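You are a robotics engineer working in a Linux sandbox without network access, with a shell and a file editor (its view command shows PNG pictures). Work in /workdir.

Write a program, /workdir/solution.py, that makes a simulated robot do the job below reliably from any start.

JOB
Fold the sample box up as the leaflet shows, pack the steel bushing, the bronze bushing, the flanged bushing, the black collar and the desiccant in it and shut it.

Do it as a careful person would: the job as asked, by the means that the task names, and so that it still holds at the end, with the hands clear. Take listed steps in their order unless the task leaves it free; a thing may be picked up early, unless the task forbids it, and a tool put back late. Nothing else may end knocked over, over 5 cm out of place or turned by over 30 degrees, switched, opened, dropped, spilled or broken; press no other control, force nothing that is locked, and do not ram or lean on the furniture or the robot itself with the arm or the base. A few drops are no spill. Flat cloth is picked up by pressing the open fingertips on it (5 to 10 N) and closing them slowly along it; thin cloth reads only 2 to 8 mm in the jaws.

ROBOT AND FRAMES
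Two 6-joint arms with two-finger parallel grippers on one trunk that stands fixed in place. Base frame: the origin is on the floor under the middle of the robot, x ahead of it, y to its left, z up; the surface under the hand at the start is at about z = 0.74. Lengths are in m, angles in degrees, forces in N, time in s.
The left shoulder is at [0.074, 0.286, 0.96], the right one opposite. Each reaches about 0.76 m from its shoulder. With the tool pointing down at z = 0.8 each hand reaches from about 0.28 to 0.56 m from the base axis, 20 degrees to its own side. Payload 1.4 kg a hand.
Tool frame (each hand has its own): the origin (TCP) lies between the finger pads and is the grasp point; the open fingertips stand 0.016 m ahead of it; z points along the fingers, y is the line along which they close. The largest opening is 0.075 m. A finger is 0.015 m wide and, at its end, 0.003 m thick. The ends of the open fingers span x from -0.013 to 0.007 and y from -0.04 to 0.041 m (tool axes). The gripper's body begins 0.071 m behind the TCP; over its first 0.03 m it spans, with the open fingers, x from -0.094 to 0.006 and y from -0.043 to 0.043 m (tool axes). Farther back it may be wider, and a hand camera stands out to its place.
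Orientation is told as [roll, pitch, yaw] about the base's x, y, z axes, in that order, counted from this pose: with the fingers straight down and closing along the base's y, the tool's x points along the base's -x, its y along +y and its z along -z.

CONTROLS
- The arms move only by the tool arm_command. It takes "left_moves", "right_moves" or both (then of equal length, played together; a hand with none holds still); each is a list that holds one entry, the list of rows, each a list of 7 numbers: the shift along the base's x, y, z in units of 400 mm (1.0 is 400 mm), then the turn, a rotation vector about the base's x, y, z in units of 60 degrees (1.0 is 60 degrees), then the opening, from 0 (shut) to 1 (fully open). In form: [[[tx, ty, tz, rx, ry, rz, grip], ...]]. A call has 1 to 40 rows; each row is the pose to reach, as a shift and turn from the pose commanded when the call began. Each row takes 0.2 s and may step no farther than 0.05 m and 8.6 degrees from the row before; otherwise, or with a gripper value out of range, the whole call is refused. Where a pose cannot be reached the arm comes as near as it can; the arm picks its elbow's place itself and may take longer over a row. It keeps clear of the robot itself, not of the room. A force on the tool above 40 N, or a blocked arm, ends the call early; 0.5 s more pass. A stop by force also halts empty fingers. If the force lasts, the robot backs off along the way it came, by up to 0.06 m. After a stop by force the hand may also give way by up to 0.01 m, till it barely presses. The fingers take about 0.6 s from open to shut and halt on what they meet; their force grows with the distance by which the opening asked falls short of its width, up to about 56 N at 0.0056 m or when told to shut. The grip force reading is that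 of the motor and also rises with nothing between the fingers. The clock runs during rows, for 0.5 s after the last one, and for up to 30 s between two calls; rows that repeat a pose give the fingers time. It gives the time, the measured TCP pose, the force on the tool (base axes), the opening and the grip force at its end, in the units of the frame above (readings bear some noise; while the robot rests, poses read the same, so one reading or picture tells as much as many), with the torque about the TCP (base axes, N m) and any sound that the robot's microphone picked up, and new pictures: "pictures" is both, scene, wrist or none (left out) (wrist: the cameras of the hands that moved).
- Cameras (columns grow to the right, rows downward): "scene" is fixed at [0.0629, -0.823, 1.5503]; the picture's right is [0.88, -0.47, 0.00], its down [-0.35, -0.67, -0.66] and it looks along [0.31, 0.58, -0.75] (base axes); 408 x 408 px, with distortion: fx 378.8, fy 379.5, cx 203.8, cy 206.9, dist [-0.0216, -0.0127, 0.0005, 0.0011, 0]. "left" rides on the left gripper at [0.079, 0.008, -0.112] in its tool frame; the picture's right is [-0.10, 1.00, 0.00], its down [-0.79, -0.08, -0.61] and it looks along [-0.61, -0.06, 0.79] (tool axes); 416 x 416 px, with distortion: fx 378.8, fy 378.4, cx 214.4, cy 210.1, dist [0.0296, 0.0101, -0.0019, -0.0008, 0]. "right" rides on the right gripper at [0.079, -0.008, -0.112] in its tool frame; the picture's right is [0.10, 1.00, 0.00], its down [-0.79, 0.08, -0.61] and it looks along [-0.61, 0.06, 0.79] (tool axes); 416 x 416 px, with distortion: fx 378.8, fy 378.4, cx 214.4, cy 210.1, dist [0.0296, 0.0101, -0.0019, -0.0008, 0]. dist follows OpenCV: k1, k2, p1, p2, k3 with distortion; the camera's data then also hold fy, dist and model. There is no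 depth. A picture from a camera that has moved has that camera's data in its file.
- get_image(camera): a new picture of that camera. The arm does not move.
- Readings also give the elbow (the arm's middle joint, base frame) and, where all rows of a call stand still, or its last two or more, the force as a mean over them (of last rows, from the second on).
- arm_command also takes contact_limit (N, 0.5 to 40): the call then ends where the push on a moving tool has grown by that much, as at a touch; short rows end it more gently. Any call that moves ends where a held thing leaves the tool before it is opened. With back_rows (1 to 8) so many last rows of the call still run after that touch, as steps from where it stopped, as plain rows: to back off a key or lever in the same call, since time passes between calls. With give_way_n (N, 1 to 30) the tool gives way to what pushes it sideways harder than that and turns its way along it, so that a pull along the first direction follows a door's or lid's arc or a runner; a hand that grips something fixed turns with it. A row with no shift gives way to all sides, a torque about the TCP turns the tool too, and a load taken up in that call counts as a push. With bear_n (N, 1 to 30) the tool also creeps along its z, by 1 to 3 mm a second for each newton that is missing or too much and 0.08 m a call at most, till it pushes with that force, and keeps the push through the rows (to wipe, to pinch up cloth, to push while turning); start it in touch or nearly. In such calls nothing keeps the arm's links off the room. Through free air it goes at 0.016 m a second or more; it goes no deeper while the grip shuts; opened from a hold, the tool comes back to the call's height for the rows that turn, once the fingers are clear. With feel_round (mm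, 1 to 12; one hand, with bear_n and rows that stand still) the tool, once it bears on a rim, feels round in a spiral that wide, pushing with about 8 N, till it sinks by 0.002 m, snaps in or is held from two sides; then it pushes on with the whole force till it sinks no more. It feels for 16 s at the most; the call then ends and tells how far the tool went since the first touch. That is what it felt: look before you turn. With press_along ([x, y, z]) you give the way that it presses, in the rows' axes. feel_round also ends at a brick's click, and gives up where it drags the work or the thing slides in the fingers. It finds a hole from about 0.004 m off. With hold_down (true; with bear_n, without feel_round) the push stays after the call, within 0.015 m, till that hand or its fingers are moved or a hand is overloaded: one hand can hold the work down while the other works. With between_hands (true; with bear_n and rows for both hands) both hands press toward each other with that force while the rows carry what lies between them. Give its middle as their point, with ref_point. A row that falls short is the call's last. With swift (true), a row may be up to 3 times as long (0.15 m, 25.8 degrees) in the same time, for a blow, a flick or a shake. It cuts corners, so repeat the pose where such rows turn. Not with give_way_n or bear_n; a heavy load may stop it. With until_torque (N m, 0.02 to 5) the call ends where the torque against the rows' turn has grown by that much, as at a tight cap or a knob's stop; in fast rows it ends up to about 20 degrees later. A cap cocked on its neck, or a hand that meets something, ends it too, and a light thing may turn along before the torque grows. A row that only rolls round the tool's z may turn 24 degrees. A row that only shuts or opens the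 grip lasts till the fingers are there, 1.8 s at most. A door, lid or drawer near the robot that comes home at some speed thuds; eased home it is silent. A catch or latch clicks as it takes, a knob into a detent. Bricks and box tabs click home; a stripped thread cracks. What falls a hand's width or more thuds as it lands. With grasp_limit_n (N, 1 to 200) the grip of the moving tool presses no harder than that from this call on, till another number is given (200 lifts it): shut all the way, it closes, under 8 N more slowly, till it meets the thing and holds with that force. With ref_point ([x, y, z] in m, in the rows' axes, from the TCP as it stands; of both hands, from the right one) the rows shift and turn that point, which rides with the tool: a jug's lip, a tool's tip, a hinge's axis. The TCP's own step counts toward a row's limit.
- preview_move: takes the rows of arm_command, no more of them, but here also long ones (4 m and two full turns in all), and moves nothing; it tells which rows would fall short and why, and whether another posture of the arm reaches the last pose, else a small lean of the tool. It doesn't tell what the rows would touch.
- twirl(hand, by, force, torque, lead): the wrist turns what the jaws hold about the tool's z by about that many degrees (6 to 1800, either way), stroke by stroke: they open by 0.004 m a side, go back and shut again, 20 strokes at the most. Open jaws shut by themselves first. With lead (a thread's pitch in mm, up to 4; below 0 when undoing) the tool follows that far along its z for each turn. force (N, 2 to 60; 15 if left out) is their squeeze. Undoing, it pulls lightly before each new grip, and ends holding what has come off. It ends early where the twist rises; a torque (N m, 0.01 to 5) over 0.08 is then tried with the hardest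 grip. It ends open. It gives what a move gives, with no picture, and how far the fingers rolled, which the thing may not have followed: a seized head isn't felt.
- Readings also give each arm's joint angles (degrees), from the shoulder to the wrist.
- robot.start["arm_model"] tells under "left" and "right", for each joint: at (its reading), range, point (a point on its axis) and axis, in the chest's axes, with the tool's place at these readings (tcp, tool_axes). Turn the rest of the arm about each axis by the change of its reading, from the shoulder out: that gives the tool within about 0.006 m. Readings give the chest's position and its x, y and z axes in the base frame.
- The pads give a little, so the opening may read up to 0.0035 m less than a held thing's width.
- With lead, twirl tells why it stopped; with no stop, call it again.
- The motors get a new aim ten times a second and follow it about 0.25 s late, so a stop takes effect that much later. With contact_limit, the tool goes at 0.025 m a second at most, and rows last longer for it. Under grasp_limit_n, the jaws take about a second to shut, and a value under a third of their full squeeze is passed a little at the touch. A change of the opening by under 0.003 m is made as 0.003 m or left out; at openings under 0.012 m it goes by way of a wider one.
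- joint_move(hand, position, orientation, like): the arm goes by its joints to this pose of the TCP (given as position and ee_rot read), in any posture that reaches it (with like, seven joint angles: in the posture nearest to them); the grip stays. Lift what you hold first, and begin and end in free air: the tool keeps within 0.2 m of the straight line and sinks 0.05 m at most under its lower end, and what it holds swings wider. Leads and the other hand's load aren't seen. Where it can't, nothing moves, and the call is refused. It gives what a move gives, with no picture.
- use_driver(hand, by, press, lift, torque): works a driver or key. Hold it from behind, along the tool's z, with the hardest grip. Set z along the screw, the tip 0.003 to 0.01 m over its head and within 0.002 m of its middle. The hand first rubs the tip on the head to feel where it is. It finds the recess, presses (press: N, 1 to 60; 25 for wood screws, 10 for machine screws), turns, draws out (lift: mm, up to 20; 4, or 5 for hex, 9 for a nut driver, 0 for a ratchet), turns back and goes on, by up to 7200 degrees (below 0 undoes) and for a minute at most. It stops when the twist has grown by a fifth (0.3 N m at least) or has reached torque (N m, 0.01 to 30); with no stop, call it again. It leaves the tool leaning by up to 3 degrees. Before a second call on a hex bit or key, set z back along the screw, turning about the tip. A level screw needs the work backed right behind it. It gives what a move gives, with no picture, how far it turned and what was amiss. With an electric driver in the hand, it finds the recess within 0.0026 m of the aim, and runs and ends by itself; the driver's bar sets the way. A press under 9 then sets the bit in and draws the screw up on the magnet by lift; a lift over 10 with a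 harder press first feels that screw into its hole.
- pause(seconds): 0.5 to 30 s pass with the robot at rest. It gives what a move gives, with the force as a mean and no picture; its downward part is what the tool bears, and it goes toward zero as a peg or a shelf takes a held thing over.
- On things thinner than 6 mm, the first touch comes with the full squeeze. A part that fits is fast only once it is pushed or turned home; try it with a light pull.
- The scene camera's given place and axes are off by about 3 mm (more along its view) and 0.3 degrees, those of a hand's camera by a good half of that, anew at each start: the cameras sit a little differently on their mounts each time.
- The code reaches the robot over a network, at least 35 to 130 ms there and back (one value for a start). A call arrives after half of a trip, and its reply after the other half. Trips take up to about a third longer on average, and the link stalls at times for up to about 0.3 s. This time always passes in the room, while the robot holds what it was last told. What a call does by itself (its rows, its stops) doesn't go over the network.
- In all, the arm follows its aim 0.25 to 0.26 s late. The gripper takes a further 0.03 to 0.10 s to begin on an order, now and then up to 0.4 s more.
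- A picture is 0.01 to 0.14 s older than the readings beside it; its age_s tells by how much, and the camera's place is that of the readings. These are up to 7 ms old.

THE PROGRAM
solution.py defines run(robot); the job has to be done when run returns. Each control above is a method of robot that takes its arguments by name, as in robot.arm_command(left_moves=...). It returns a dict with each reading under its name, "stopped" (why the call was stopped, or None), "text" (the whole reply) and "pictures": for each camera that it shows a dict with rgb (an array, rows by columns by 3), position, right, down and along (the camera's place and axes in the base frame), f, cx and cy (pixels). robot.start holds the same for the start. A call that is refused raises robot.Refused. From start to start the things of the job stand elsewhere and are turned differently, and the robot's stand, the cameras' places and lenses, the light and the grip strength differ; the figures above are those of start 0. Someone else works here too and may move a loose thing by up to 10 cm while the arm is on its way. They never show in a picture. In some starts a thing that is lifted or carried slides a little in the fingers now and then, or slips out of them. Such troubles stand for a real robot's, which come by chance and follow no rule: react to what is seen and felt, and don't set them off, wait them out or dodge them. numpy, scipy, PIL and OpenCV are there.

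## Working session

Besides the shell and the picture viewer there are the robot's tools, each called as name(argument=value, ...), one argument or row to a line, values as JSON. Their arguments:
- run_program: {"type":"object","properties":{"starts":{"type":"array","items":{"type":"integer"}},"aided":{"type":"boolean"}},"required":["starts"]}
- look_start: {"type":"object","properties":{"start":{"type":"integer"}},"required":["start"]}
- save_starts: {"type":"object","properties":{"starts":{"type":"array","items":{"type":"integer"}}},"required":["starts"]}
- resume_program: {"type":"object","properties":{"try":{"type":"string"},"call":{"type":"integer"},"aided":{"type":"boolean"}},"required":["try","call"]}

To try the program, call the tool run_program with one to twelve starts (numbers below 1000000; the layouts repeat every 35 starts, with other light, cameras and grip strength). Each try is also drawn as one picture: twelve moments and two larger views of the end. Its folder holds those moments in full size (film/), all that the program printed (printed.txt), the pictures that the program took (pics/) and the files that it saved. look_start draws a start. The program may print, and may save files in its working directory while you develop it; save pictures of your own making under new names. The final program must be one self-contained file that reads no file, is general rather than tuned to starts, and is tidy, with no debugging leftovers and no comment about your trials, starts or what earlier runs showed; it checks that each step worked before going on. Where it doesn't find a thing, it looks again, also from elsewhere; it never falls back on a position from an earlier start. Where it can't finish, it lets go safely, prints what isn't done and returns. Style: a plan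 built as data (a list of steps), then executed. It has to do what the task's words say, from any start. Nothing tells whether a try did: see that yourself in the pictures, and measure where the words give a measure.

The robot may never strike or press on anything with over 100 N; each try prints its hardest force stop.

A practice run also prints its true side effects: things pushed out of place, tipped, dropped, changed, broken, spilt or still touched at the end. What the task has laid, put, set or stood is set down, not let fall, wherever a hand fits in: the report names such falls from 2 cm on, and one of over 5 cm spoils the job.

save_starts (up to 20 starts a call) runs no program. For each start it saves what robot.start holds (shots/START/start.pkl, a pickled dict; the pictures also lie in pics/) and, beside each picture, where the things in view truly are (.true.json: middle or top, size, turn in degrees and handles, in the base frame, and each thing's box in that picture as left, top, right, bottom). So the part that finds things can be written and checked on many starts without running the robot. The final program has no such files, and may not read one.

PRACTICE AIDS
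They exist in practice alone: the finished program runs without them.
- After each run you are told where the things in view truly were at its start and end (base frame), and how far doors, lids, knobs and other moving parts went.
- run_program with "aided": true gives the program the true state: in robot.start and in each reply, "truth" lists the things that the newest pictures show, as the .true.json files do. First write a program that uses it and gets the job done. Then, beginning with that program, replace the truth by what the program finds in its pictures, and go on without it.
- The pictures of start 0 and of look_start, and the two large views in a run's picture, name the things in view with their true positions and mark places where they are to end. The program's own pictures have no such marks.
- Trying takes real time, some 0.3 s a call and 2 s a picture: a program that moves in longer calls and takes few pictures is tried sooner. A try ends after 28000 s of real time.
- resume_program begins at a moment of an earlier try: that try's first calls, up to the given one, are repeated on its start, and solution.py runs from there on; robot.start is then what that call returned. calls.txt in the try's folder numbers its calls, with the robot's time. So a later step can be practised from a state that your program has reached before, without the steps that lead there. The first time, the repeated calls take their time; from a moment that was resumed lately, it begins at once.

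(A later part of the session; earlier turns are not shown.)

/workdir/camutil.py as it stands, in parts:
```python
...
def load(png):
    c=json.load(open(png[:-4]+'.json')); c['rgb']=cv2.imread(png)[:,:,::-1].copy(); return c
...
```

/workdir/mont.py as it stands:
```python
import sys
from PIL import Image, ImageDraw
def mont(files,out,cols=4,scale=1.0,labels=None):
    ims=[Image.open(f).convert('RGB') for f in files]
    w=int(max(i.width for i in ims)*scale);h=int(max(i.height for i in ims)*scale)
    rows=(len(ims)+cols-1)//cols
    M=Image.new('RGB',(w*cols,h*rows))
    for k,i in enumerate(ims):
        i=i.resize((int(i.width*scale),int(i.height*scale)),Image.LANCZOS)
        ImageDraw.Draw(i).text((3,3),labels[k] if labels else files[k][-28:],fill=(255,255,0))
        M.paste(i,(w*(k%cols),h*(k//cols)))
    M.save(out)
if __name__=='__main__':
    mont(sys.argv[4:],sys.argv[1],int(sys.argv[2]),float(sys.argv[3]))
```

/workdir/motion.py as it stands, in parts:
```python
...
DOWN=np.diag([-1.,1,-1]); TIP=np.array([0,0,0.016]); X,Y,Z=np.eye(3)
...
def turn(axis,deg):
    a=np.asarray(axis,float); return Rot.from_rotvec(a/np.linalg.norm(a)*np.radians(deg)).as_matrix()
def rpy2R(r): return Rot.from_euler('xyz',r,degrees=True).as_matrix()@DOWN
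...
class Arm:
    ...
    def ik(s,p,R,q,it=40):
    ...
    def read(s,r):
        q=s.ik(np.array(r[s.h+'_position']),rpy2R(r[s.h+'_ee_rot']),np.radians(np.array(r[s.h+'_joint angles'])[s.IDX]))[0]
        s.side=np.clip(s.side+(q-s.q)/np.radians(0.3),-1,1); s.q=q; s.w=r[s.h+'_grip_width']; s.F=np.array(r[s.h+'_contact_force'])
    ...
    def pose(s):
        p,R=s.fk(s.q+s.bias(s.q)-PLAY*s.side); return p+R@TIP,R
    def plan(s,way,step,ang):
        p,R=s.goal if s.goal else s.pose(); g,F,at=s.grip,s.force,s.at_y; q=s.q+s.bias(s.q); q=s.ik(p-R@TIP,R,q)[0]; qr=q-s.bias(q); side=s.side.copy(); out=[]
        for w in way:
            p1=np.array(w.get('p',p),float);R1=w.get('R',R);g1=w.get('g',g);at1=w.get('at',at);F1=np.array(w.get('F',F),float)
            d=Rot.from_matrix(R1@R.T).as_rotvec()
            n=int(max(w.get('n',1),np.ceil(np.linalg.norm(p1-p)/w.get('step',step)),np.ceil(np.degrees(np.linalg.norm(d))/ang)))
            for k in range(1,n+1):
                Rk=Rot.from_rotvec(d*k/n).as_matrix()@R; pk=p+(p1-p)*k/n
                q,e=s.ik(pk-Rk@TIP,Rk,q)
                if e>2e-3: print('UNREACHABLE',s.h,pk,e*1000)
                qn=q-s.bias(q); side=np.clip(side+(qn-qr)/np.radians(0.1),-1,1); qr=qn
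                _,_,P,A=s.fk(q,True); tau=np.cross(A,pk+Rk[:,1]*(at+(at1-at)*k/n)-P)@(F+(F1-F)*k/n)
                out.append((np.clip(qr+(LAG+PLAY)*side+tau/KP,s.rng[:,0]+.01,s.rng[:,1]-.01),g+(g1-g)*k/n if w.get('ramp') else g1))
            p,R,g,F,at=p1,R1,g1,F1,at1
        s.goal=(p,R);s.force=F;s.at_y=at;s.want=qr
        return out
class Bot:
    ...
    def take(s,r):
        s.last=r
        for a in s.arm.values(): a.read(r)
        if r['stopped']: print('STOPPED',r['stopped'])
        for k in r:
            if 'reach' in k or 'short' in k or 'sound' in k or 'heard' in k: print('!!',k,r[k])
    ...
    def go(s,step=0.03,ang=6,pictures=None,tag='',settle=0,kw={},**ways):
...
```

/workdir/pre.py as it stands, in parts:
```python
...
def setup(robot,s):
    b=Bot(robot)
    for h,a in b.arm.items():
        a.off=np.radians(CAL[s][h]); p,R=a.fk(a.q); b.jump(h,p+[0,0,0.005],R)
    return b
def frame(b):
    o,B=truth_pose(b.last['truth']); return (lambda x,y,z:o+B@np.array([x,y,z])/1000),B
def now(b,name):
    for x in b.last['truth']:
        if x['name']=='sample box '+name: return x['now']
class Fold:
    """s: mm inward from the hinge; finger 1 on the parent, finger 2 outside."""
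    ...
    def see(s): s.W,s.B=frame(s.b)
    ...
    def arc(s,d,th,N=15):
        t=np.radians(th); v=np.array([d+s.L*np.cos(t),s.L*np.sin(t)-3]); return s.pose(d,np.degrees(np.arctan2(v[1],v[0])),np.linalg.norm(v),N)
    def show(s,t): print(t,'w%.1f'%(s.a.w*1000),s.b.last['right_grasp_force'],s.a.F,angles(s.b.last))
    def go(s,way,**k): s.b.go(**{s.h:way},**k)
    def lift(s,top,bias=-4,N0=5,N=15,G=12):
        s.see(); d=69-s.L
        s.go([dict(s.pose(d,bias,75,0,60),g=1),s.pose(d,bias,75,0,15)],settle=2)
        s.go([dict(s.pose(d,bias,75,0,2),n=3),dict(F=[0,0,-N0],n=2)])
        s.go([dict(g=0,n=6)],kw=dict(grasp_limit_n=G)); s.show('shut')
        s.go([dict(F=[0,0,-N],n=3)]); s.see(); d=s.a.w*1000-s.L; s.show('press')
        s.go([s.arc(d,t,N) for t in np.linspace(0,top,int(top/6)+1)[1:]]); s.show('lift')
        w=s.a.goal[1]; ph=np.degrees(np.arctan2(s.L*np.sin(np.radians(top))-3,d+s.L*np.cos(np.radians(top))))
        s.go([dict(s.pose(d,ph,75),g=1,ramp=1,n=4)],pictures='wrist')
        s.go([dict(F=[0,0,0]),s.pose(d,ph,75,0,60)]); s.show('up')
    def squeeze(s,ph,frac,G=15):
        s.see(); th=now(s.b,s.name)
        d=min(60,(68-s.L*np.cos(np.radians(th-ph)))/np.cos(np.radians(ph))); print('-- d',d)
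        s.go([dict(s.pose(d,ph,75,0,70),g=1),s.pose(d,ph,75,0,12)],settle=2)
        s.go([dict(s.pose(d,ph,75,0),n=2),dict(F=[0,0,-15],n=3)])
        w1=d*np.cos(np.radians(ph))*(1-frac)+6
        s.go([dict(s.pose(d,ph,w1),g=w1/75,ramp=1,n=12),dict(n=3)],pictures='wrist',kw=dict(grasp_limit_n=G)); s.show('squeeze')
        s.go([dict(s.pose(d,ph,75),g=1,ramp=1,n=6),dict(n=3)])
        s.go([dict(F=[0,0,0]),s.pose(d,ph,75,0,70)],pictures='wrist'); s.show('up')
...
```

run_program(
  starts=[18],
  aided=true,
)

```text
start 18: the program crashed; ended at 49 s after 28 calls; force stops 1, the hardest at 40 N; side effects: ship box is still touched; ship box front is still touched; picture: runs/014_start18/film.png
truly, at the start (base frame, m): sample box middle [0.44, -0.05, 0.741], turned 172.0 degrees; steel bushing middle [0.452, 0.182, 0.75], turned -140.0 degrees; sample box inside top [0.439, -0.052, 0.743], turned 172.0 degrees; bronze bushing middle [0.378, 0.263, 0.75], turned -98.0 degrees; flanged bushing middle [0.555, 0.176, 0.75], turned 108.0 degrees; black collar middle [0.534, 0.37, 0.748], turned 83.0 degrees; desiccant middle [0.618, 0.286, 0.75], turned -32.0 degrees; sample box right side middle [0.321, -0.034, 0.741], turned to 0.0 degrees (shut 90.0, open 0.0); sample box right front ear middle [0.336, 0.073, 0.741], turned to -0.0 degrees (shut 90.0, open 0.0); sample box right back ear middle [0.306, -0.137, 0.741], turned to 0.0 degrees (shut 90.0, open 0.0); sample box inner wall middle [0.461, 0.107, 0.741], turned to 0.0 degrees (shut 90.0, open 0.0); sample box front wall middle [0.454, 0.054, 0.741], turned to -0.0 degrees (shut 90.0, open 0.0); sample box wall top middle [0.458, 0.081, 0.741], turned to -0.0 degrees (shut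 90.0, open 0.0); sample box back wall middle [0.425, -0.154, 0.741], turned to -0.0 degrees (shut 90.0, open 0.0); sample box right lid wing middle [0.302, -0.241, 0.741], turned to 0.0 degrees (shut 90.0, open 0.0); sample box lid middle [0.411, -0.253, 0.741], turned to 0.0 degrees (shut 90.0, open 0.0)
truly, at the end (base frame, m): sample box middle [0.369, -0.209, 0.741], turned -176.0 degrees; steel bushing middle [0.452, 0.182, 0.75], turned -140.0 degrees; sample box inside top [0.369, -0.211, 0.743], turned -176.0 degrees; bronze bushing middle [0.378, 0.263, 0.75], turned -98.0 degrees; flanged bushing middle [0.555, 0.176, 0.75], turned 108.0 degrees; black collar middle [0.534, 0.37, 0.748], turned 83.0 degrees; desiccant middle [0.618, 0.286, 0.75], turned -32.0 degrees; sample box left side middle [0.483, -0.2, 0.757], turned to 41.8 degrees (shut 90.0, open 0.0); sample box left back ear middle [0.491, -0.304, 0.757], turned to 0.3 degrees (shut 90.0, open 0.0); sample box left front ear middle [0.475, -0.093, 0.757], turned to 0.3 degrees (shut 90.0, open 0.0); sample box front wall middle [0.361, -0.104, 0.741], turned to 0.0 degrees (shut 90.0, open 0.0); sample box back wall middle [0.378, -0.314, 0.742], turned to 0.1 degrees (shut 90.0, open 0.0); sample box wall top middle [0.359, -0.077, 0.741], turned to 0.1 degrees (shut 90.0, open 0.0); sample box inner wall middle [0.357, -0.051, 0.742], turned to 0.0 degrees (shut 90.0, open 0.0); sample box left lid wing middle [0.495, -0.408, 0.742], turned to 0.1 degrees (shut 90.0, open 0.0); sample box right side middle [0.25, -0.218, 0.742], turned to 0.2 degrees (shut 90.0, open 0.0)
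truly, parts that move: sample box right side turns from 90 (shut) to 0 (open) degrees: 0 at the start, 0 to 0.2 on the way, 0.2 at the end; sample box right front ear turns from 90 (shut) to 0 (open) degrees: -0 at the start, -0 to -0 on the way, -0 at the end; sample box right back ear turns from 90 (shut) to 0 (open) degrees: 0 at the start, 0 to 0.2 on the way, 0.2 at the end; sample box inner wall turns from 90 (shut) to 0 (open) degrees: 0 at the start, 0 to 0 on the way, 0 at the end; sample box front wall turns from 90 (shut) to 0 (open) degrees: -0 at the start, -0 to 0.3 on the way, 0 at the end; sample box wall top turns from 90 (shut) to 0 (open) degrees: -0 at the start, -0 to 0.1 on the way, 0.1 at the end; sample box back wall turns from 90 (shut) to 0 (open) degrees: -0 at the start, -0 to 0.2 on the way, 0.1 at the end; sample box right lid wing turns from 90 (shut) to 0 (open) degrees: 0 at the start, 0 to 0 on the way, 0 at the end
 measured one
!! right hand out of reach, approached as far as the arm can row 23 (row 23: the arm would meet the robot's body; short by 0.012 m and 2.0 degrees)
lift w40.6 5.2 [-1.1  0.8  5.2] |367 -212 741 y5 t0| ls=79.8
UNREACHABLE right [ 0.5 -0.2  0.8] 155.42488843615888
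UNREACHABLE right [ 0.5 -0.2  0.8] 151.51676801817155
UNREACHABLE right [ 0.5 -0.2  0.8] 147.49621621791283
UNREACHABLE right [ 0.5 -0.2  0.8] 143.36633531587842
!! right hand out of reach, approached as far as the arm can row 1 (row 1: joint 4 at its end (1 is at the shoulder); short by 0.034 m and 6.0 degrees)
UNREACHABLE right [ 0.5 -0.2  0.8] 143.36633531587856
UNREACHABLE right [ 0.4 -0.2  0.8] 188.22794716600137
UNREACHABLE right [ 0.4 -0.2  0.8] 235.28879856515195
!! right hand out of reach, approached as far as the arm can row 1 (row 1: joint 4 at its end (1 is at the shoulder); short by 0.032 m and 7.0 degrees)
up w74.5 0.2 [ 0.  -0.2 11.1] |369 -209 741 y4 t0| ls=41.8
-- d 28.22893659873199
UNREACHABLE right [ 0.4 -0.2  0.8] 135.1249793817559
UNREACHABLE right [ 0.4 -0.2  0.8] 49.10758417718407
!! right hand out of reach, approached as far as the arm can row 1 (row 1: joint 4 at its end (1 is at the shoulder); short by 0.032 m and 8.0 degrees)
Traceback (most recent call last):
  File "solution.py", line 175, in run
    for ph,frac in ((10,0.3),(20,0.6),(20,1),(20,1)): f.squeeze(ph,frac)
                                                      ~~~~~~~~~^^^^^^^^^
  File "solution.py", line 154, in squeeze
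    s.go([dict(s.pose(d,ph,75,0,70),g=1),s.pose(d,ph,75,0,12)],settle=2)
    ~~~~^^^^^^^^^^^^^^^^^^^^^^^^^^^^^^^^^^^^^^^^^^^^^^^^^^^^^^^^^^^^^^^^
  File "solution.py", line 140, in go
    def go(s,way,**k): s.b.go(**{s.h:way},**k)
                       ~~~~~~^^^^^^^^^^^^^^^^^
  File "solution.py", line 97, in go
    s.send(pl,pictures if k==settle-1 else None)
    ~~~~~~^^^^^^^^^^^^^^^^^^^^^^^^^^^^^^^^^^^^^^
  File "solution.py", line 89, in send
    s.take(s.r.arm_command(**args))
           ~~~~~~~~~~~~~~~^^^^^^^^
Refused: row 8 steps farther than a row can; nothing moved
```

```bash
cd /workdir && cat > t1.py <<'EOF'
import pickle,numpy as np
exec(open('motion.py').read())
np.set_printoptions(precision=3,suppress=True,linewidth=200)
st=pickle.load(open('shots/18/start.pkl','rb'))
a=Arm(st,'right')
print(np.degrees(a.at)); print(a.pt); print(a.ax); print(a.tcp); print(a.R)
print(st.keys())
# reachability vs radial distance and radial tilt / side tilt at z=.745
for side in (0,30,45,60):
  print('side',side)
  for tilt in (-45,-30,-15,0,15,30,45,60,75):
    row=''
    for r in np.arange(0.16,0.72,0.02):
        R=turn(X,side)@turn(Y,-tilt)@DOWN; p=np.array([0.06+r,-0.3,0.745])-R@TIP
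        ok=False
        for q0 in ([0,30,90,50,90,0],[0,30,140,0,90,0]):
            q,e=a.ik(p,R,np.radians(q0),100); ok|=e<1e-3
        row+='#' if ok else '.'
    print('%4d'%tilt,row)
print('     '+''.join('%d'%((round(r*100)//10)) if round(r*100)%10==0 else ' ' for r in np.arange(0.16,0.72,0.02)))
EOF
python3 t1.py; head -12 runs/014_start18/printed.txt
```

```text
[49.08 26.02 78.51 74.96 89.89 48.35]
[[ 0.06  -0.3    0.919]
 [ 0.073 -0.285  0.96 ]
 [ 0.149 -0.197  1.197]
 [ 0.314 -0.007  1.194]
 [ 0.34   0.024  1.12 ]
 [ 0.315 -0.006  1.085]]
[[ 0.     0.     1.   ]
 [-0.756  0.655  0.   ]
 [-0.756  0.655  0.   ]
 [-0.756  0.655  0.   ]
 [-0.655 -0.756 -0.009]
 [ 0.004  0.008 -1.   ]]
[ 0.271 -0.006  0.954]
[[-1.    -0.013  0.004]
 [-0.013  1.     0.008]
 [-0.005  0.008 -1.   ]]
dict_keys(['stopped', 'text', 'time_s', 'left_position', 'left_ee_rot', 'left_contact_force', 'left_wrist_torque', 'left_grip_width', 'left_grasp_force', 'left_joint angles', 'left_elbow', 'right_position', 'right_ee_rot', 'right_contact_force', 'right_wrist_torque', 'right_grip_width', 'right_grasp_force', 'right_joint angles', 'right_elbow', 'chest position', 'chest axes', 'pictures', 'arm_model'])
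side 0
 -45 ######......................
 -30 ##########..................
 -15 ##############..............
   0 #################...........
  15 ####################........
  30 ..######################....
  45 .....######################.
  60 .........###################
  75 ................############
side 30
 -45 #####.......................
 -30 #########...................
 -15 #############...............
   0 ################............
  15 ####################........
  30 #######################.....
  45 ...########################.
  60 ..........##################
  75 #................###########
side 45
 -45 ####........................
 -30 #######.....................
 -15 ###########.................
   0 ###############.............
  15 ###################.........
  30 #######################.....
  45 ##########################..
  60 ##.........#################
  75 #.................##########
side 60
 -45 ##..........................
 -30 ####........................
 -15 ########....................
   0 #############...............
  15 ##################..........
  30 #######################.....
  45 ##########################..
  60 ###..........###############
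  75 ##.................#########
       2    3    4    5    6    7
drag |393 -204 741 y-2 t0| 
shut w53.0 4.7 [1.2 1.  8.4] |395 -203 741 y-3 t0| ls=0.7
press w46.0 13.3 [ 2.9  1.1 19.2] |394 -203 741 y-2 t0| ls=1.5
UNREACHABLE right [ 0.5 -0.2  0.8] 23.824914499335957
lift w0.0 43.3 [-7.7 -5.2 26.8] |395 -203 741 y-3 t0| ls=5.8
UNREACHABLE right [ 0.5 -0.2  0.8] 20.48611595973202
UNREACHABLE right [ 0.5 -0.2  0.8] 17.088109016994228
UNREACHABLE right [ 0.5 -0.2  0.8] 13.632583494124727
UNREACHABLE right [ 0.5 -0.2  0.8] 10.121256305435171
UNREACHABLE right [ 0.5 -0.2  0.8] 10.121256305434205
UNREACHABLE right [ 0.5 -0.2  0.8] 23.7315917911587
UNREACHABLE right [ 0.5 -0.2  0.8] 36.82979072915762
```

```bash
cd /workdir && python3 mont.py v/a.png 3 1.2 shots/8/pics/000_scene.png shots/27/pics/000_scene.png runs/014_start18/film/11*.png
```

```text
(no output)
```

View /workdir/v/a.png

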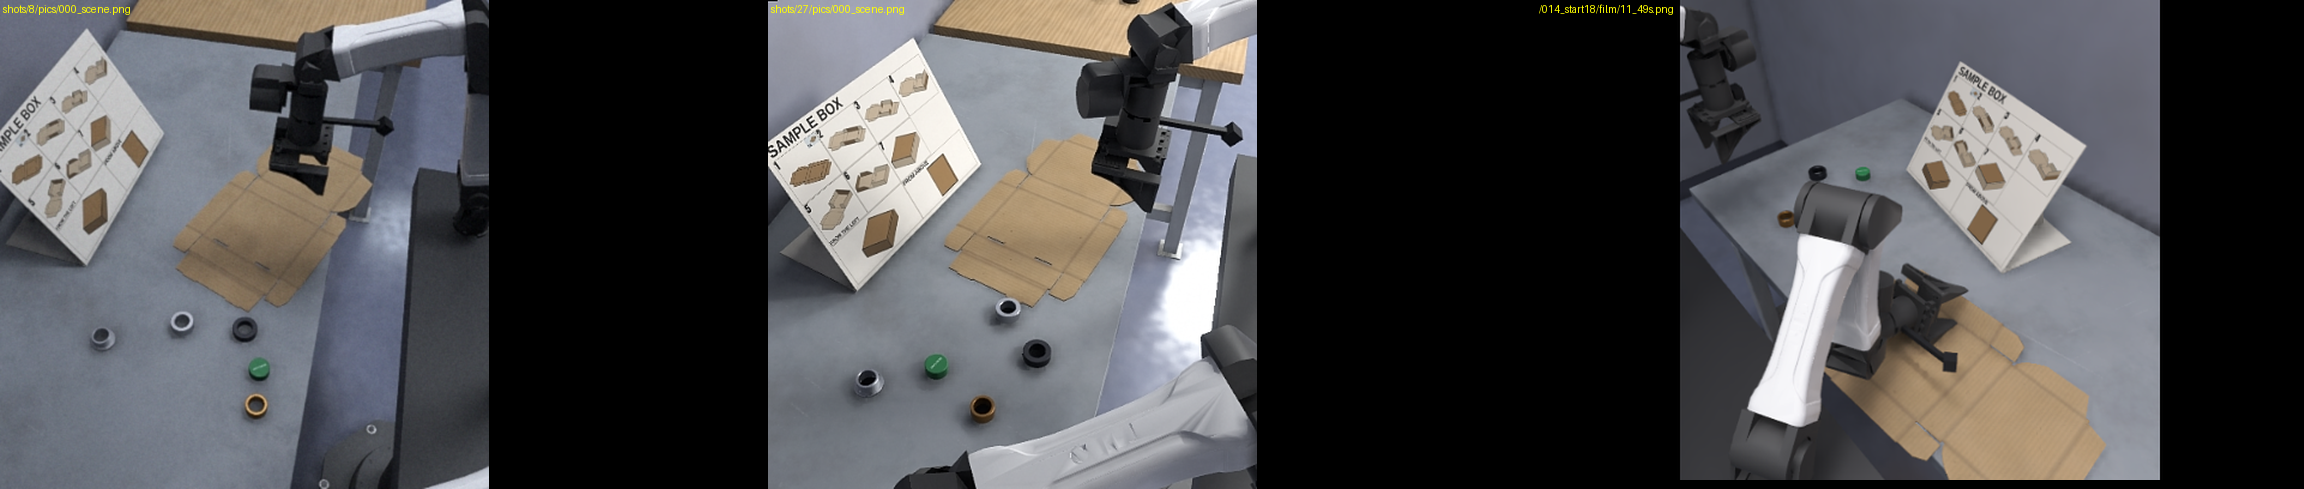

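```bash
cd /workdir && grep -v UNREACH runs/014_start18/printed.txt | cut -c1-170 | head -24
```

```text
drag |393 -204 741 y-2 t0| 
shut w53.0 4.7 [1.2 1.  8.4] |395 -203 741 y-3 t0| ls=0.7
press w46.0 13.3 [ 2.9  1.1 19.2] |394 -203 741 y-2 t0| ls=1.5
lift w0.0 43.3 [-7.7 -5.2 26.8] |395 -203 741 y-3 t0| ls=5.8
!! right hand out of reach, approached as far as the arm can row 6 (row 6: the arm would meet the robot's body; short by 0.01 m and 1.0 degrees)
up w74.5 0.0 [ 2.4 -0.5  0.7] |359 -208 742 y2 t0| ls=6.3
shut w49.5 0.2 [-3.6 -1.1  6.2] |359 -208 741 y2 t0| ls=6.3
press w41.0 9.0 [-1.3  0.5 15.4] |360 -207 742 y2 t0| ls=7.4
STOPPED stopped in row 24 (right hand): the force on the tool passed its limit at 40 N (the readings are from after the stop); the commanded pose is now the measured one
!! right hand out of reach, approached as far as the arm can row 23 (row 23: the arm would meet the robot's body; short by 0.012 m and 2.0 degrees)
lift w40.6 5.2 [-1.1  0.8  5.2] |367 -212 741 y5 t0| ls=79.8
!! right hand out of reach, approached as far as the arm can row 1 (row 1: joint 4 at its end (1 is at the shoulder); short by 0.034 m and 6.0 degrees)
!! right hand out of reach, approached as far as the arm can row 1 (row 1: joint 4 at its end (1 is at the shoulder); short by 0.032 m and 7.0 degrees)
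up w74.5 0.2 [ 0.  -0.2 11.1] |369 -209 741 y4 t0| ls=41.8
-- d 28.22893659873199
!! right hand out of reach, approached as far as the arm can row 1 (row 1: joint 4 at its end (1 is at the shoulder); short by 0.032 m and 8.0 degrees)
Traceback (most recent call last):
  File "solution.py", line 175, in run
    for ph,frac in ((10,0.3),(20,0.6),(20,1),(20,1)): f.squeeze(ph,frac)
                                                      ~~~~~~~~~^^^^^^^^^
```

```bash
cd /workdir && python3 - <<'EOF'
s=open('motion.py').read()
s=s.replace("if e>2e-3: print('UNREACHABLE',s.h,pk,e*1000)","if e>2e-3: raise RuntimeError('UNREACHABLE %s %s %.0f'%(s.h,pk*1000,e*1000))")
s=s.replace("        if r['stopped']: print('STOPPED',r['stopped'])\n","        if r['stopped']: raise RuntimeError('STOPPED '+r['stopped'])\n")
open('motion.py','w').write(s)
s=open('pre.py').read()
a=s.index("    def lift(");b=s.index("    def squeeze")
s=s[:a]+'''    def lift(s,top,bias=-3,N=15,G=12):
        s.see(); d=69-s.L
        s.go([dict(s.pose(d,bias,75,0,60),g=1),s.pose(d,bias,75,0,15)],settle=2)
        s.go([dict(s.pose(d,bias,75,0,2),n=3),dict(F=[0,0,-N],at=s.pose(d,0,75)['at']*0.5,n=3)]); s.show('down')
        s.go([dict(p=s.pose(d,bias,64)['p'],g=64/75,n=2),dict(n=4)],kw=dict(grasp_limit_n=25)); s.show('shut')
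        s.go([dict(g=0,n=4)],kw=dict(grasp_limit_n=G)); s.see(); d=s.a.w*1000-s.L; s.show('press')
        for t0,t1 in((0,top/3),(top/3,top)):
            s.go([s.arc(d,t,N) for t in np.linspace(t0,t1,int((t1-t0)/6)+1)[1:]]); s.show('lift')
        w=s.a.goal[1]; ph=np.degrees(np.arctan2(s.L*np.sin(np.radians(top))-3,d+s.L*np.cos(np.radians(top))))
        s.go([dict(s.pose(d,ph,75),g=1,ramp=1,n=4)],pictures='wrist')
        s.go([dict(F=[0,0,0]),s.pose(d,ph,75,0,60)]); s.show('up')
'''+s[b:]
open('pre.py','w').write(s)
EOF
cat > exp2.py <<'EOF'
def run(robot):
    b=setup(robot,18); b.verbose=False
    b.go(right=[dict(p=[0.4,-0.33,0.9])],pictures='both')
    f=Fold(b,'right','lid flap',(0,-281.5),(0,-1),38.5,(-1,0))
    for k in range(3):
        f.lift(80); print([x['name'] for x in b.last['truth'] if 'now' in x])
        if now(b,f.name)>20: break
    else: return
    for ph,frac in ((10,0.1),(15,0.4),(20,0.7),(20,1),(20,1)): f.squeeze(ph,frac)
    b.take(robot.pause(seconds=20)); f.show('later')
EOF
cat motion.py pre.py exp2.py > solution.py; grep -ho '"name": "[^"]*"' shots/*/pics/*.true.json | sort | uniq -c
```

```text
    105 "name": "black collar"
    105 "name": "bronze bushing"
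     96 "name": "desiccant"
    105 "name": "flanged bushing"
    105 "name": "sample box back wall"
    105 "name": "sample box front wall"
    102 "name": "sample box inner wall"
    105 "name": "sample box inside"
     15 "name": "sample box left back ear"
     60 "name": "sample box left front ear"
     57 "name": "sample box left side"
     39 "name": "sample box lid"
    105 "name": "sample box right back ear"
    105 "name": "sample box right front ear"
     54 "name": "sample box right lid wing"
    105 "name": "sample box right side"
    102 "name": "sample box wall top"
    105 "name": "sample box"
    105 "name": "steel bushing"
```

run_program(
  starts=[18],
  aided=true,
)

```text
start 18: the program ran to its end; ended at 122 s after 59 calls; force stops 0; side effects: none; picture: runs/015_start18/film.png
truly, at the start (base frame, m): sample box middle [0.44, -0.05, 0.741], turned 172.0 degrees; steel bushing middle [0.452, 0.182, 0.75], turned -140.0 degrees; sample box inside top [0.439, -0.052, 0.743], turned 172.0 degrees; bronze bushing middle [0.378, 0.263, 0.75], turned -98.0 degrees; flanged bushing middle [0.555, 0.176, 0.75], turned 108.0 degrees; black collar middle [0.534, 0.37, 0.748], turned 83.0 degrees; desiccant middle [0.618, 0.286, 0.75], turned -32.0 degrees; sample box right side middle [0.321, -0.034, 0.741], turned to 0.0 degrees (shut 90.0, open 0.0); sample box right front ear middle [0.336, 0.073, 0.741], turned to -0.0 degrees (shut 90.0, open 0.0); sample box right back ear middle [0.306, -0.137, 0.741], turned to 0.0 degrees (shut 90.0, open 0.0); sample box inner wall middle [0.461, 0.107, 0.741], turned to 0.0 degrees (shut 90.0, open 0.0); sample box front wall middle [0.454, 0.054, 0.741], turned to -0.0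 degrees (shut 90.0, open 0.0); sample box wall top middle [0.458, 0.081, 0.741], turned to -0.0 degrees (shut 90.0, open 0.0); sample box back wall middle [0.425, -0.154, 0.741], turned to -0.0 degrees (shut 90.0, open 0.0); sample box right lid wing middle [0.302, -0.241, 0.741], turned to 0.0 degrees (shut 90.0, open 0.0); sample box lid middle [0.411, -0.253, 0.741], turned to 0.0 degrees (shut 90.0, open 0.0)
truly, at the end (base frame, m): sample box middle [0.445, -0.023, 0.742], turned 172.0 degrees; steel bushing middle [0.453, 0.191, 0.75], turned -140.0 degrees; sample box inside top [0.445, -0.025, 0.743], turned 172.0 degrees; bronze bushing middle [0.378, 0.263, 0.75], turned -98.0 degrees; flanged bushing middle [0.556, 0.179, 0.75], turned 108.0 degrees; black collar middle [0.534, 0.37, 0.748], turned 83.0 degrees; desiccant middle [0.618, 0.286, 0.75], turned -32.0 degrees; sample box lid flap middle [0.405, -0.318, 0.752], turned to 32.3 degrees (shut 90.0, open 0.0); sample box lid middle [0.417, -0.226, 0.741], turned to 0.0 degrees (shut 90.0, open 0.0); sample box left lid wing middle [0.526, -0.244, 0.742], turned to 0.3 degrees (shut 90.0, open 0.0); sample box right lid wing middle [0.308, -0.215, 0.742], turned to 0.2 degrees (shut 90.0, open 0.0); sample box back wall middle [0.431, -0.127, 0.742], turned to -0.0 degrees (shut 90.0, open 0.0); sample box right back ear middle [0.312, -0.111, 0.742], turned to 0.0 degrees (shut 90.0, open 0.0); sample box inner wall middle [0.466, 0.134, 0.742], turned to 0.0 degrees (shut 90.0, open 0.0); sample box right front ear middle [0.34, 0.1, 0.742], turned to 0.0 degrees (shut 90.0, open 0.0); sample box wall top middle [0.463, 0.108, 0.742], turned to 0.0 degrees (shut 90.0, open 0.0)
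truly, parts that move: sample box right side turns from 90 (shut) to 0 (open) degrees: 0 at the start, 0 to 0 on the way, 0 at the end; sample box right front ear turns from 90 (shut) to 0 (open) degrees: -0 at the start, -0 to -0 on the way, 0 at the end; sample box right back ear turns from 90 (shut) to 0 (open) degrees: 0 at the start, 0 to 0 on the way, 0 at the end; sample box inner wall turns from 90 (shut) to 0 (open) degrees: 0 at the start, 0 to 0 on the way, 0 at the end; sample box front wall turns from 90 (shut) to 0 (open) degrees: -0 at the start, -0 to 0.1 on the way, 0 at the end; sample box wall top turns from 90 (shut) to 0 (open) degrees: -0 at the start, -0 to -0 on the way, 0 at the end; sample box back wall turns from 90 (shut) to 0 (open) degrees: -0 at the start, -0.1 to -0 on the way, -0 at the end; sample box right lid wing turns from 90 (shut) to 0 (open) degrees: 0 at the start, 0 to 0.2 on the way, 0.2 at the end
down w74.9 0.1 [ 2.5  0.3 18.8] |440 -50 741 y-8 t0| 
shut w65.9 13.3 [-0.3 -3.1 19.1] |439 -52 742 y-8 t0| lf=0.7
press w65.9 12.8 [ 2.  -4.6 18.8] |439 -52 742 y-8 t0| lf=0.8
lift w60.1 7.2 [-1.2 -2.4 14.8] |439 -52 742 y-8 t0| lf=25
lift w19.5 0.1 [-3.9 -1.7 11.7] |440 -52 742 y-8 t0| lf=6.8
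up w74.9 0.0 [-3.2 -1.2  0.4] |440 -52 742 y-8 t0| lf=6.8
['sample box lid', 'sample box lid flap', 'sample box left lid wing', 'sample box back wall', 'sample box right lid wing', 'sample box left back ear', 'sample box right back ear', 'sample box left side', 'sample box inner wall', 'sample box wall top']
down w74.9 0.1 [ 0.1  2.  17.8] |440 -52 742 y-8 t0| lf=6.8
shut w66.3 13.9 [ 0.3 -3.2 18.2] |439 -55 742 y-8 t0| lf=8.7
press w66.3 12.8 [ 0.3 -3.1 19.6] |439 -55 742 y-8 t0| lf=8.8
lift w61.6 7.6 [-2.6 -1.6 15.1] |439 -55 742 y-8 t0| lf=34.4
lift w35.5 3.5 [-2.1 -4.4 12.4] |441 -41 742 y-8 t0| lf=60.8
up w74.9 0.0 [ 0.  -0.5 -0.8] |441 -40 742 y-8 t0| lf=37.3
['sample box lid', 'sample box lid flap', 'sample box left lid wing', 'sample box right lid wing', 'sample box back wall', 'sample box left back ear', 'sample box right back ear', 'sample box left side', 'sample box inner wall', 'sample box wall top']
-- d 34.30947455423375
squeeze w42.1 6.5 [-0.9 -5.1 14. ] |443 -32 742 y-8 t0| lf=41.2
up w74.9 0.0 [ 0.3 -1.4 -1.7] |442 -27 742 y-7 t0| lf=37.3
-- d 33.521648309729876
squeeze w39.0 7.5 [-1.3 -7.3 14.7] |445 -14 742 y-8 t0| lf=33.3
up w74.9 0.1 [-0.3 -0.6 -1.4] |445 -12 741 y-8 t0| lf=32.3
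-- d 32.333706482478306
squeeze w14.4 0.0 [-1.2 -1.9 14.7] |445 -16 742 y-8 t0| lf=32.3
up w74.9 0.0 [ 1.  -0.5 -2.3] |445 -16 742 y-8 t0| lf=32.3
-- d 32.333706482478306
squeeze w12.9 0.0 [-2.8 -2.8 16.7] |445 -19 742 y-8 t0| lf=32.3
up w74.9 0.2 [ 0.1 -0.8 -0.8] |445 -20 742 y-8 t0| lf=32.3
-- d 32.333706482478306
squeeze w8.6 0.0 [-0.5 -2.1 15.7] |445 -23 742 y-8 t0| lf=32.3
up w74.9 0.1 [-0.9 -0.9 -1.1] |445 -23 742 y-8 t0| lf=32.3
later w74.9 0.0 [ 1.5  0.6 -2.2] |445 -23 742 y-8 t0| lf=32.3
```

```bash
cd /workdir && python3 -c "import mujoco" ; cat >> pre.py <<'EOF'
def aimR(h,p,tilt,roll=0,side=0):
    az=np.degrees(np.arctan2(p[1]-(0.3 if h=='left' else -0.3),p[0]-0.06))
    return turn(Z,az)@turn(X,side)@turn(Y,-tilt)@DOWN@turn(Z,roll)
def hold(b,h,p,R,N=10):
    b.go(**{h:[dict(p=p+0.08*Z,R=R,g=0),dict(p=p+0.012*Z)]},settle=1,kw=dict(grasp_limit_n=200))
    b.go(**{h:[dict(p=p,n=2),dict(F=[0,0,-N],n=2)]})
EOF
cat > exp2.py <<'EOF'
def run(robot):
    b=setup(robot,18); b.verbose=False
    b.go(left=[dict(p=[0.35,0.25,0.92])])
    f=Fold(b,'right','right side',(-96.5,-20),(-1,0),47.3,(0,-1))
    for k in range(3):
        f.lift(45)
        if now(b,f.name)>15: break
    else: return
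    W,B=frame(b); p=W(30,65,3); hold(b,'left',p,aimR('left',p,30,-60),12)
    R=B@rpy2R([0,0,90]); y=-50; a=b.arm['right']
    for top in (90,110,130,150,170,170):
        W,B=frame(b); t0=now(b,f.name); r=np.radians(t0); x0=-96.5-47*np.cos(r); z0=max(5,47*np.sin(r)-15)
        b.go(right=[dict(p=W(x0-18,y,75),R=R,g=0),dict(p=W(x0-18,y,z0))],settle=1)
        way=[]
        for t in np.arange(t0,top+1,(top-t0)/8):
            r=np.radians(t)
            if t<85: q=(-96.5-47*np.cos(r)-4,max(5,47*np.sin(r)-13))
            else: q=(-96.5-34*np.cos(r)-4*np.sin(r),3+34*np.sin(r)-2*np.cos(r))
            way.append(dict(p=W(q[0],y,q[1])))
        b.go(right=way,settle=1,pictures='wrist'); f.show('push %d'%top); print('   err',(a.pose()[0]-a.goal[0])*1000)
        b.go(right=way[::-1][:4]+[dict(p=W(-150,y,75))],pictures='wrist'); f.show('rest')
    b.take(robot.pause(seconds=20)); f.show('later')
EOF
cat motion.py pre.py exp2.py > solution.py
```

```text
(no output)
```

run_program(
  starts=[18],
  aided=true,
)

```text
start 18: the program crashed; ended at 17 s after 12 calls; force stops 0; side effects: ship box is still touched; picture: runs/016_start18/film.png
truly, at the start (base frame, m): sample box middle [0.44, -0.05, 0.741], turned 172.0 degrees; steel bushing middle [0.452, 0.182, 0.75], turned -140.0 degrees; sample box inside top [0.439, -0.052, 0.743], turned 172.0 degrees; bronze bushing middle [0.378, 0.263, 0.75], turned -98.0 degrees; flanged bushing middle [0.555, 0.176, 0.75], turned 108.0 degrees; black collar middle [0.534, 0.37, 0.748], turned 83.0 degrees; desiccant middle [0.618, 0.286, 0.75], turned -32.0 degrees; sample box right side middle [0.321, -0.034, 0.741], turned to 0.0 degrees (shut 90.0, open 0.0); sample box right front ear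 middle [0.336, 0.073, 0.741], turned to -0.0 degrees (shut 90.0, open 0.0); sample box right back ear middle [0.306, -0.137, 0.741], turned to 0.0 degrees (shut 90.0, open 0.0); sample box inner wall middle [0.461, 0.107, 0.741], turned to 0.0 degrees (shut 90.0, open 0.0); sample box front wall middle [0.454, 0.054, 0.741], turned to -0.0 degrees (shut 90.0, open 0.0); sample box wall top middle [0.458, 0.081, 0.741], turned to -0.0 degrees (shut 90.0, open 0.0); sample box back wall middle [0.425, -0.154, 0.741], turned to -0.0 degrees (shut 90.0, open 0.0); sample box right lid wing middle [0.302, -0.241, 0.741], turned to 0.0 degrees (shut 90.0, open 0.0); sample box lid middle [0.411, -0.253, 0.741], turned to 0.0 degrees (shut 90.0, open 0.0)
truly, at the end (base frame, m): sample box middle [0.437, -0.049, 0.741], turned 172.0 degrees; steel bushing middle [0.452, 0.182, 0.75], turned -140.0 degrees; sample box inside top [0.436, -0.051, 0.743], turned 172.0 degrees; bronze bushing middle [0.378, 0.263, 0.75], turned -98.0 degrees; flanged bushing middle [0.555, 0.176, 0.75], turned 108.0 degrees; black collar middle [0.534, 0.37, 0.748], turned 83.0 degrees; desiccant middle [0.618, 0.286, 0.75], turned -32.0 degrees; sample box right side middle [0.318, -0.032, 0.745], turned to 9.2 degrees (shut 90.0, open 0.0); sample box right back ear middle [0.304, -0.136, 0.745], turned to 0.2 degrees (shut 90.0, open 0.0); sample box back wall middle [0.422, -0.153, 0.741], turned to 0.1 degrees (shut 90.0, open 0.0); sample box right front ear middle [0.333, 0.074, 0.745], turned to -0.0 degrees (shut 90.0, open 0.0); sample box front wall middle [0.451, 0.055, 0.742], turned to 0.0 degrees (shut 90.0, open 0.0); sample box right lid wing middle [0.299, -0.24, 0.742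], turned to 0.0 degrees (shut 90.0, open 0.0); sample box wall top middle [0.455, 0.082, 0.742], turned to -0.0 degrees (shut 90.0, open 0.0); sample box lid middle [0.408, -0.252, 0.742], turned to -0.1 degrees (shut 90.0, open 0.0); sample box inner wall middle [0.458, 0.108, 0.742], turned to -0.0 degrees (shut 90.0, open 0.0)
truly, parts that move: sample box right side turns from 90 (shut) to 0 (open) degrees: 0 at the start, 0 to 13.5 on the way, 9.2 at the end; sample box right front ear turns from 90 (shut) to 0 (open) degrees: -0 at the start, -0 to -0 on the way, -0 at the end; sample box right back ear turns from 90 (shut) to 0 (open) degrees: 0 at the start, 0 to 0.2 on the way, 0.2 at the end; sample box inner wall turns from 90 (shut) to 0 (open) degrees: 0 at the start, 0 to 0 on the way, -0 at the end; sample box front wall turns from 90 (shut) to 0 (open) degrees: -0 at the start, -0 to -0 on the way, 0 at the end; sample box wall top turns from 90 (shut) to 0 (open) degrees: -0 at the start, -0 to -0 on the way, -0 at the end; sample box back wall turns from 90 (shut) to 0 (open) degrees: -0 at the start, -0 to 0.1 on the way, 0.1 at the end; sample box right lid wing turns from 90 (shut) to 0 (open) degrees: 0 at the start, 0 to 0 on the way, 0 at the end
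down w74.9 0.1 [ 2.1  0.6 19.3] |440 -50 741 y-8 t0| 
shut w64.7 6.1 [-4.3 -0.8 18. ] |437 -50 741 y-8 t0| 
press w63.2 11.7 [-5.8 -1.2 17.4] |437 -50 741 y-8 t0| rs=0.9
lift w62.4 9.4 [-3.6 -0.1 15.3] |437 -50 741 y-8 t0| rs=13.5
lift w49.1 0.1 [-3.  -1.9 15.5] |437 -49 741 y-8 t0| rs=9.2
Traceback (most recent call last):
  File "solution.py", line 178, in run
    f.lift(45)
    ~~~~~~^^^^
  File "solution.py", line 151, in lift
    s.go([dict(F=[0,0,0]),s.pose(d,ph,75,0,60)]); s.show('up')
    ~~~~^^^^^^^^^^^^^^^^^^^^^^^^^^^^^^^^^^^^^^^^
  File "solution.py", line 140, in go
    def go(s,way,**k): s.b.go(**{s.h:way},**k)
                       ~~~~~~^^^^^^^^^^^^^^^^^
  File "solution.py", line 91, in go
    s.send({h:s.arm[h].plan(w,step,ang) for h,w in ways.items()},None if settle else pictures,**kw)
              ~~~~~~~~~~~~~^^^^^^^^^^^^
  File "solution.py", line 54, in plan
    if e>2e-3: raise RuntimeError('UNREACHABLE %s %s %.0f'%(s.h,pk*1000,e*1000))
               ^^^^^^^^^^^^^^^^^^^^^^^^^^^^^^^^^^^^^^^^^^^^^^^^^^^^^^^^^^^^^^^^^
RuntimeError: UNREACHABLE right [354.4 -58.  813.8] 31
```

```bash
cd /workdir && python3 - <<'EOF'
s=open('pre.py').read()
a=s.index("    def lift(");b=s.index("    def squeeze")
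s=s[:a]+'''    def lift(s,top,bias=-3,N=15,slide=7,n=5):
        s.see(); t0=now(s.b,s.name) or 0; c=lambda t:np.cos(np.radians(t)); sn=lambda t:np.sin(np.radians(t)); d=69-s.L*c(t0)
        s.go([dict(s.pose(d,bias,75,0,60),g=1),s.pose(d,bias,75,0,15)],settle=2,kw=dict(grasp_limit_n=200))
        s.go([dict(s.pose(d,bias,75,0,2),n=3),dict(F=[0,0,-N],at=s.pose(d,0,75)['at']*0.5,n=3)])
        s.go([dict(p=s.pose(d-3,bias,64)['p'],g=64/75,n=2),dict(n=2)]); s.show('shut')
        s.see(); d=s.a.w*1000-s.L*c(t0); e0=max(0,s.L*sn(t0)-3); way=[]
        for k in range(1,n+1):
            t=t0+(top-t0)*k/n; dk=d-slide*k/n; v=np.array([dk+s.L*c(t),s.L*sn(t)-3]); w=np.sqrt(v@v-e0**2); ph=np.degrees(np.arctan2(v[1],v[0])-np.arctan2(e0,w))
            way.append(dict(s.pose(dk,ph,w,N),g=(w-2)/75))
        s.go(way,ang=8); s.show('lift')
        s.go([dict(s.pose(dk,ph*0.7,75),g=1,ramp=1,n=3),dict(F=[0,0,0]),s.pose(dk,0,75,0,60)],pictures='wrist'); s.show('up')
'''+s[b:]
open('pre.py','w').write(s)
EOF
cat motion.py pre.py exp2.py > solution.py
```

```text
(no output)
```

run_program(
  starts=[18],
  aided=true,
)

```text
start 18: the program ran to its end; ended at 106 s after 58 calls; force stops 0; side effects: none; picture: runs/017_start18/film.png
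truly, at the start (base frame, m): sample box middle [0.44, -0.05, 0.741], turned 172.0 degrees; steel bushing middle [0.452, 0.182, 0.75], turned -140.0 degrees; sample box inside top [0.439, -0.052, 0.743], turned 172.0 degrees; bronze bushing middle [0.378, 0.263, 0.75], turned -98.0 degrees; flanged bushing middle [0.555, 0.176, 0.75], turned 108.0 degrees; black collar middle [0.534, 0.37, 0.748], turned 83.0 degrees; desiccant middle [0.618, 0.286, 0.75], turned -32.0 degrees; sample box right side middle [0.321, -0.034, 0.741], turned to 0.0 degrees (shut 90.0, open 0.0); sample box right front ear middle [0.336, 0.073, 0.741], turned to -0.0 degrees (shut 90.0, open 0.0); sample box right back ear middle [0.306, -0.137, 0.741], turned to 0.0 degrees (shut 90.0, open 0.0); sample box inner wall middle [0.461, 0.107, 0.741], turned to 0.0 degrees (shut 90.0, open 0.0); sample box front wall middle [0.454, 0.054, 0.741], turned to -0.0 degrees (shut 90.0, open 0.0); sample box wall top middle [0.458, 0.081, 0.741], turned to -0.0 degrees (shut 90.0, open 0.0); sample box back wall middle [0.425, -0.154, 0.741], turned to -0.0 degrees (shut 90.0, open 0.0); sample box right lid wing middle [0.302, -0.241, 0.741], turned to 0.0 degrees (shut 90.0, open 0.0); sample box lid middle [0.411, -0.253, 0.741], turned to 0.0 degrees (shut 90.0, open 0.0)
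truly, at the end (base frame, m): sample box middle [0.437, -0.048, 0.741], turned 172.0 degrees; steel bushing middle [0.452, 0.182, 0.75], turned -140.0 degrees; sample box inside top [0.437, -0.05, 0.743], turned 172.0 degrees; bronze bushing middle [0.378, 0.263, 0.75], turned -98.0 degrees; flanged bushing middle [0.555, 0.176, 0.75], turned 108.0 degrees; black collar middle [0.534, 0.37, 0.748], turned 83.0 degrees; desiccant middle [0.618, 0.286, 0.75], turned -32.0 degrees; sample box front wall middle [0.453, 0.056, 0.742], turned to 0.5 degrees (shut 90.0, open 0.0); sample box wall top middle [0.456, 0.083, 0.742], turned to -0.1 degrees (shut 90.0, open 0.0); sample box inner wall middle [0.46, 0.109, 0.742], turned to -0.0 degrees (shut 90.0, open 0.0); sample box right front ear middle [0.335, 0.075, 0.749], turned to -0.1 degrees (shut 90.0, open 0.0); sample box right side middle [0.32, -0.031, 0.749], turned to 18.7 degrees (shut 90.0, open 0.0); sample box right back ear middle [0.305, -0.135, 0.749], turned to 0.1 degrees (shut 90.0, open 0.0); sample box left front ear middle [0.572, 0.041, 0.742], turned to 0.5 degrees (shut 90.0, open 0.0); sample box left side middle [0.556, -0.065, 0.742], turned to 0.1 degrees (shut 90.0, open 0.0); sample box back wall middle [0.422, -0.152, 0.742], turned to 0.1 degrees (shut 90.0, open 0.0)
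truly, parts that move: sample box right side turns from 90 (shut) to 0 (open) degrees: 0 at the start, 0 to 47.7 on the way, 18.7 at the end; sample box right front ear turns from 90 (shut) to 0 (open) degrees: -0 at the start, -0.1 to -0 on the way, -0.1 at the end; sample box right back ear turns from 90 (shut) to 0 (open) degrees: 0 at the start, 0 to 0.1 on the way, 0.1 at the end; sample box inner wall turns from 90 (shut) to 0 (open) degrees: 0 at the start, 0 to 0 on the way, -0 at the end; sample box front wall turns from 90 (shut) to 0 (open) degrees: -0 at the start, -0 to 0.5 on the way, 0.5 at the end; sample box wall top turns from 90 (shut) to 0 (open) degrees: -0 at the start, -0.1 to -0 on the way, -0.1 at the end; sample box back wall turns from 90 (shut) to 0 (open) degrees: -0 at the start, -0 to 0.2 on the way, 0.1 at the end; sample box right lid wing turns from 90 (shut) to 0 (open) degrees: 0 at the start, 0 to 0.1 on the way, 0.1 at the end
1.8 fw=0.5
shut w65.1 5.6 [-4.7 -1.7 20.2] |435 -48 741 y-8 t0| rs=12.1
lift w52.3 0.8 [-3.3 -2.  16.7] |437 -48 741 y-8 t0| rs=47.7 fw=0.5
up w74.9 0.1 [ 3.   3.1 -1.4] |437 -48 741 y-8 t0| rs=18.7 fw=0.5
!! left hand out of reach, approached as far as the arm can row 11 (row 11: the arm would meet the other arm; short by 0.004 m and 0.0 degrees)
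!! left hand out of reach, approached as far as the arm can row 1 (row 1: the arm would meet the other arm; short by 0.043 m and 4.0 degrees)
!! right hand out of reach, approached as far as the arm can row 5 (row 5: the arm would meet the other arm; short by 0.017 m and 0.0 degrees)
!! right hand out of reach, approached as far as the arm can row 1 (row 1: the arm would meet the other arm; short by 0.014 m and 2.0 degrees)
push 90 w0.0 43.3 [-0.2 -0.1  1.4] |437 -48 741 y-8 t0| fw=0.5 rs=18.7 lfe=0.5
   err [-7.2  0.   8.3]
rest w0.0 43.3 [2.6 1.5 0.2] |437 -48 741 y-8 t0| fw=0.5 rs=18.7 lfe=0.5
!! right hand out of reach, approached as far as the arm can row 1 (row 1: the arm would meet the other arm; short by 0.015 m and 2.0 degrees)
push 110 w0.0 42.7 [0.3 1.2 0.7] |437 -48 741 y-8 t0| fw=0.5 rs=18.7 lfe=0.5
   err [-10.1  -4.3  10. ]
rest w0.0 42.9 [2.8 2.7 0.2] |437 -48 741 y-8 t0| fw=0.5 rs=18.7 lfe=0.5
!! right hand out of reach, approached as far as the arm can row 1 (row 1: the arm would meet the other arm; short by 0.013 m and 2.0 degrees)
push 130 w0.0 42.8 [-0.5  0.1  2.2] |437 -48 741 y-8 t0| fw=0.5 rs=18.7 lfe=0.5
   err [-11.9  -6.9   9.9]
rest w0.0 42.5 [3.5 2.9 0. ] |437 -48 741 y-8 t0| fw=0.5 rs=18.7 lfe=0.5
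!! right hand out of reach, approached as far as the arm can row 2 (row 2: the arm would meet the other arm; short by 0.009 m and 1.0 degrees)
push 150 w0.0 43.6 [-1.1  1.   0.8] |437 -48 741 y-8 t0| fw=0.5 rs=18.7 lfe=0.5
   err [-11.6  -4.6  11.9]
rest w0.0 43.2 [3.9 2.9 0.5] |437 -48 741 y-8 t0| fw=0.5 rs=18.7 lfe=0.5
!! right hand out of reach, approached as far as the arm can row 2 (row 2: the arm would meet the other arm; short by 0.006 m and 1.0 degrees)
push 170 w0.0 43.4 [-1.5  1.2  1.7] |437 -48 741 y-8 t0| fw=0.5 rs=18.7 lfe=0.5
   err [-8.3 -3.4 11.2]
rest w0.0 43.3 [ 2.5  3.1 -0.1] |437 -48 741 y-8 t0| fw=0.5 rs=18.7 lfe=0.5
push 170 w0.0 42.8 [-0.6  0.3  1. ] |437 -48 741 y-8 t0| fw=0.5 rs=18.7 lfe=0.5
   err [-13.6  -6.2  14.7]
rest w0.0 43.1 [ 2.   3.7 -0.3] |437 -48 741 y-8 t0| fw=0.5 rs=18.7 lfe=0.5
later w0.0 43.6 [2.9 2.3 0.2] |437 -48 741 y-8 t0| fw=0.5 rs=18.7 lfe=0.5
```

```bash
cd /workdir && head -12 runs/017_start18/printed.txt | cut -c1-150; python3 mont.py v/a.png 3 1.2 runs/017_start18/film/0[3-5]*.png
```

```text
shut w65.1 7.6 [-4.4 -2.  19. ] |436 -49 741 y-8 t0| 
lift w50.7 0.1 [-3.6 -2.6 15.3] |440 -50 741 y-8 t0| rs=4
up w74.9 0.0 [ 2.8  3.2 -0.5] |440 -50 741 y-8 t0| rs=4
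shut w65.1 8.3 [-5.3 -2.7 18. ] |437 -49 741 y-8 t0| rs=4.3
lift w51.1 0.0 [-2.4 -1.8 15. ] |439 -49 741 y-8 t0| rs=11.8 fw=0.5
up w74.9 0.0 [ 3.1  4.  -0.8] |439 -49 741 y-8 t0| rs=11.8 fw=0.5
shut w65.1 5.6 [-4.7 -1.7 20.2] |435 -48 741 y-8 t0| rs=12.1
lift w52.3 0.8 [-3.3 -2.  16.7] |437 -48 741 y-8 t0| rs=47.7 fw=0.5
up w74.9 0.1 [ 3.   3.1 -1.4] |437 -48 741 y-8 t0| rs=18.7 fw=0.5
!! left hand out of reach, approached as far as the arm can row 11 (row 11: the arm would meet the other arm; short by 0.004 m and 0.0 degrees)
!! left hand out of reach, approached as far as the arm can row 1 (row 1: the arm would meet the other arm; short by 0.043 m and 4.0 degrees)
!! right hand out of reach, approached as far as the arm can row 5 (row 5: the arm would meet the other arm; short by 0.017 m and 0.0 degrees)
```

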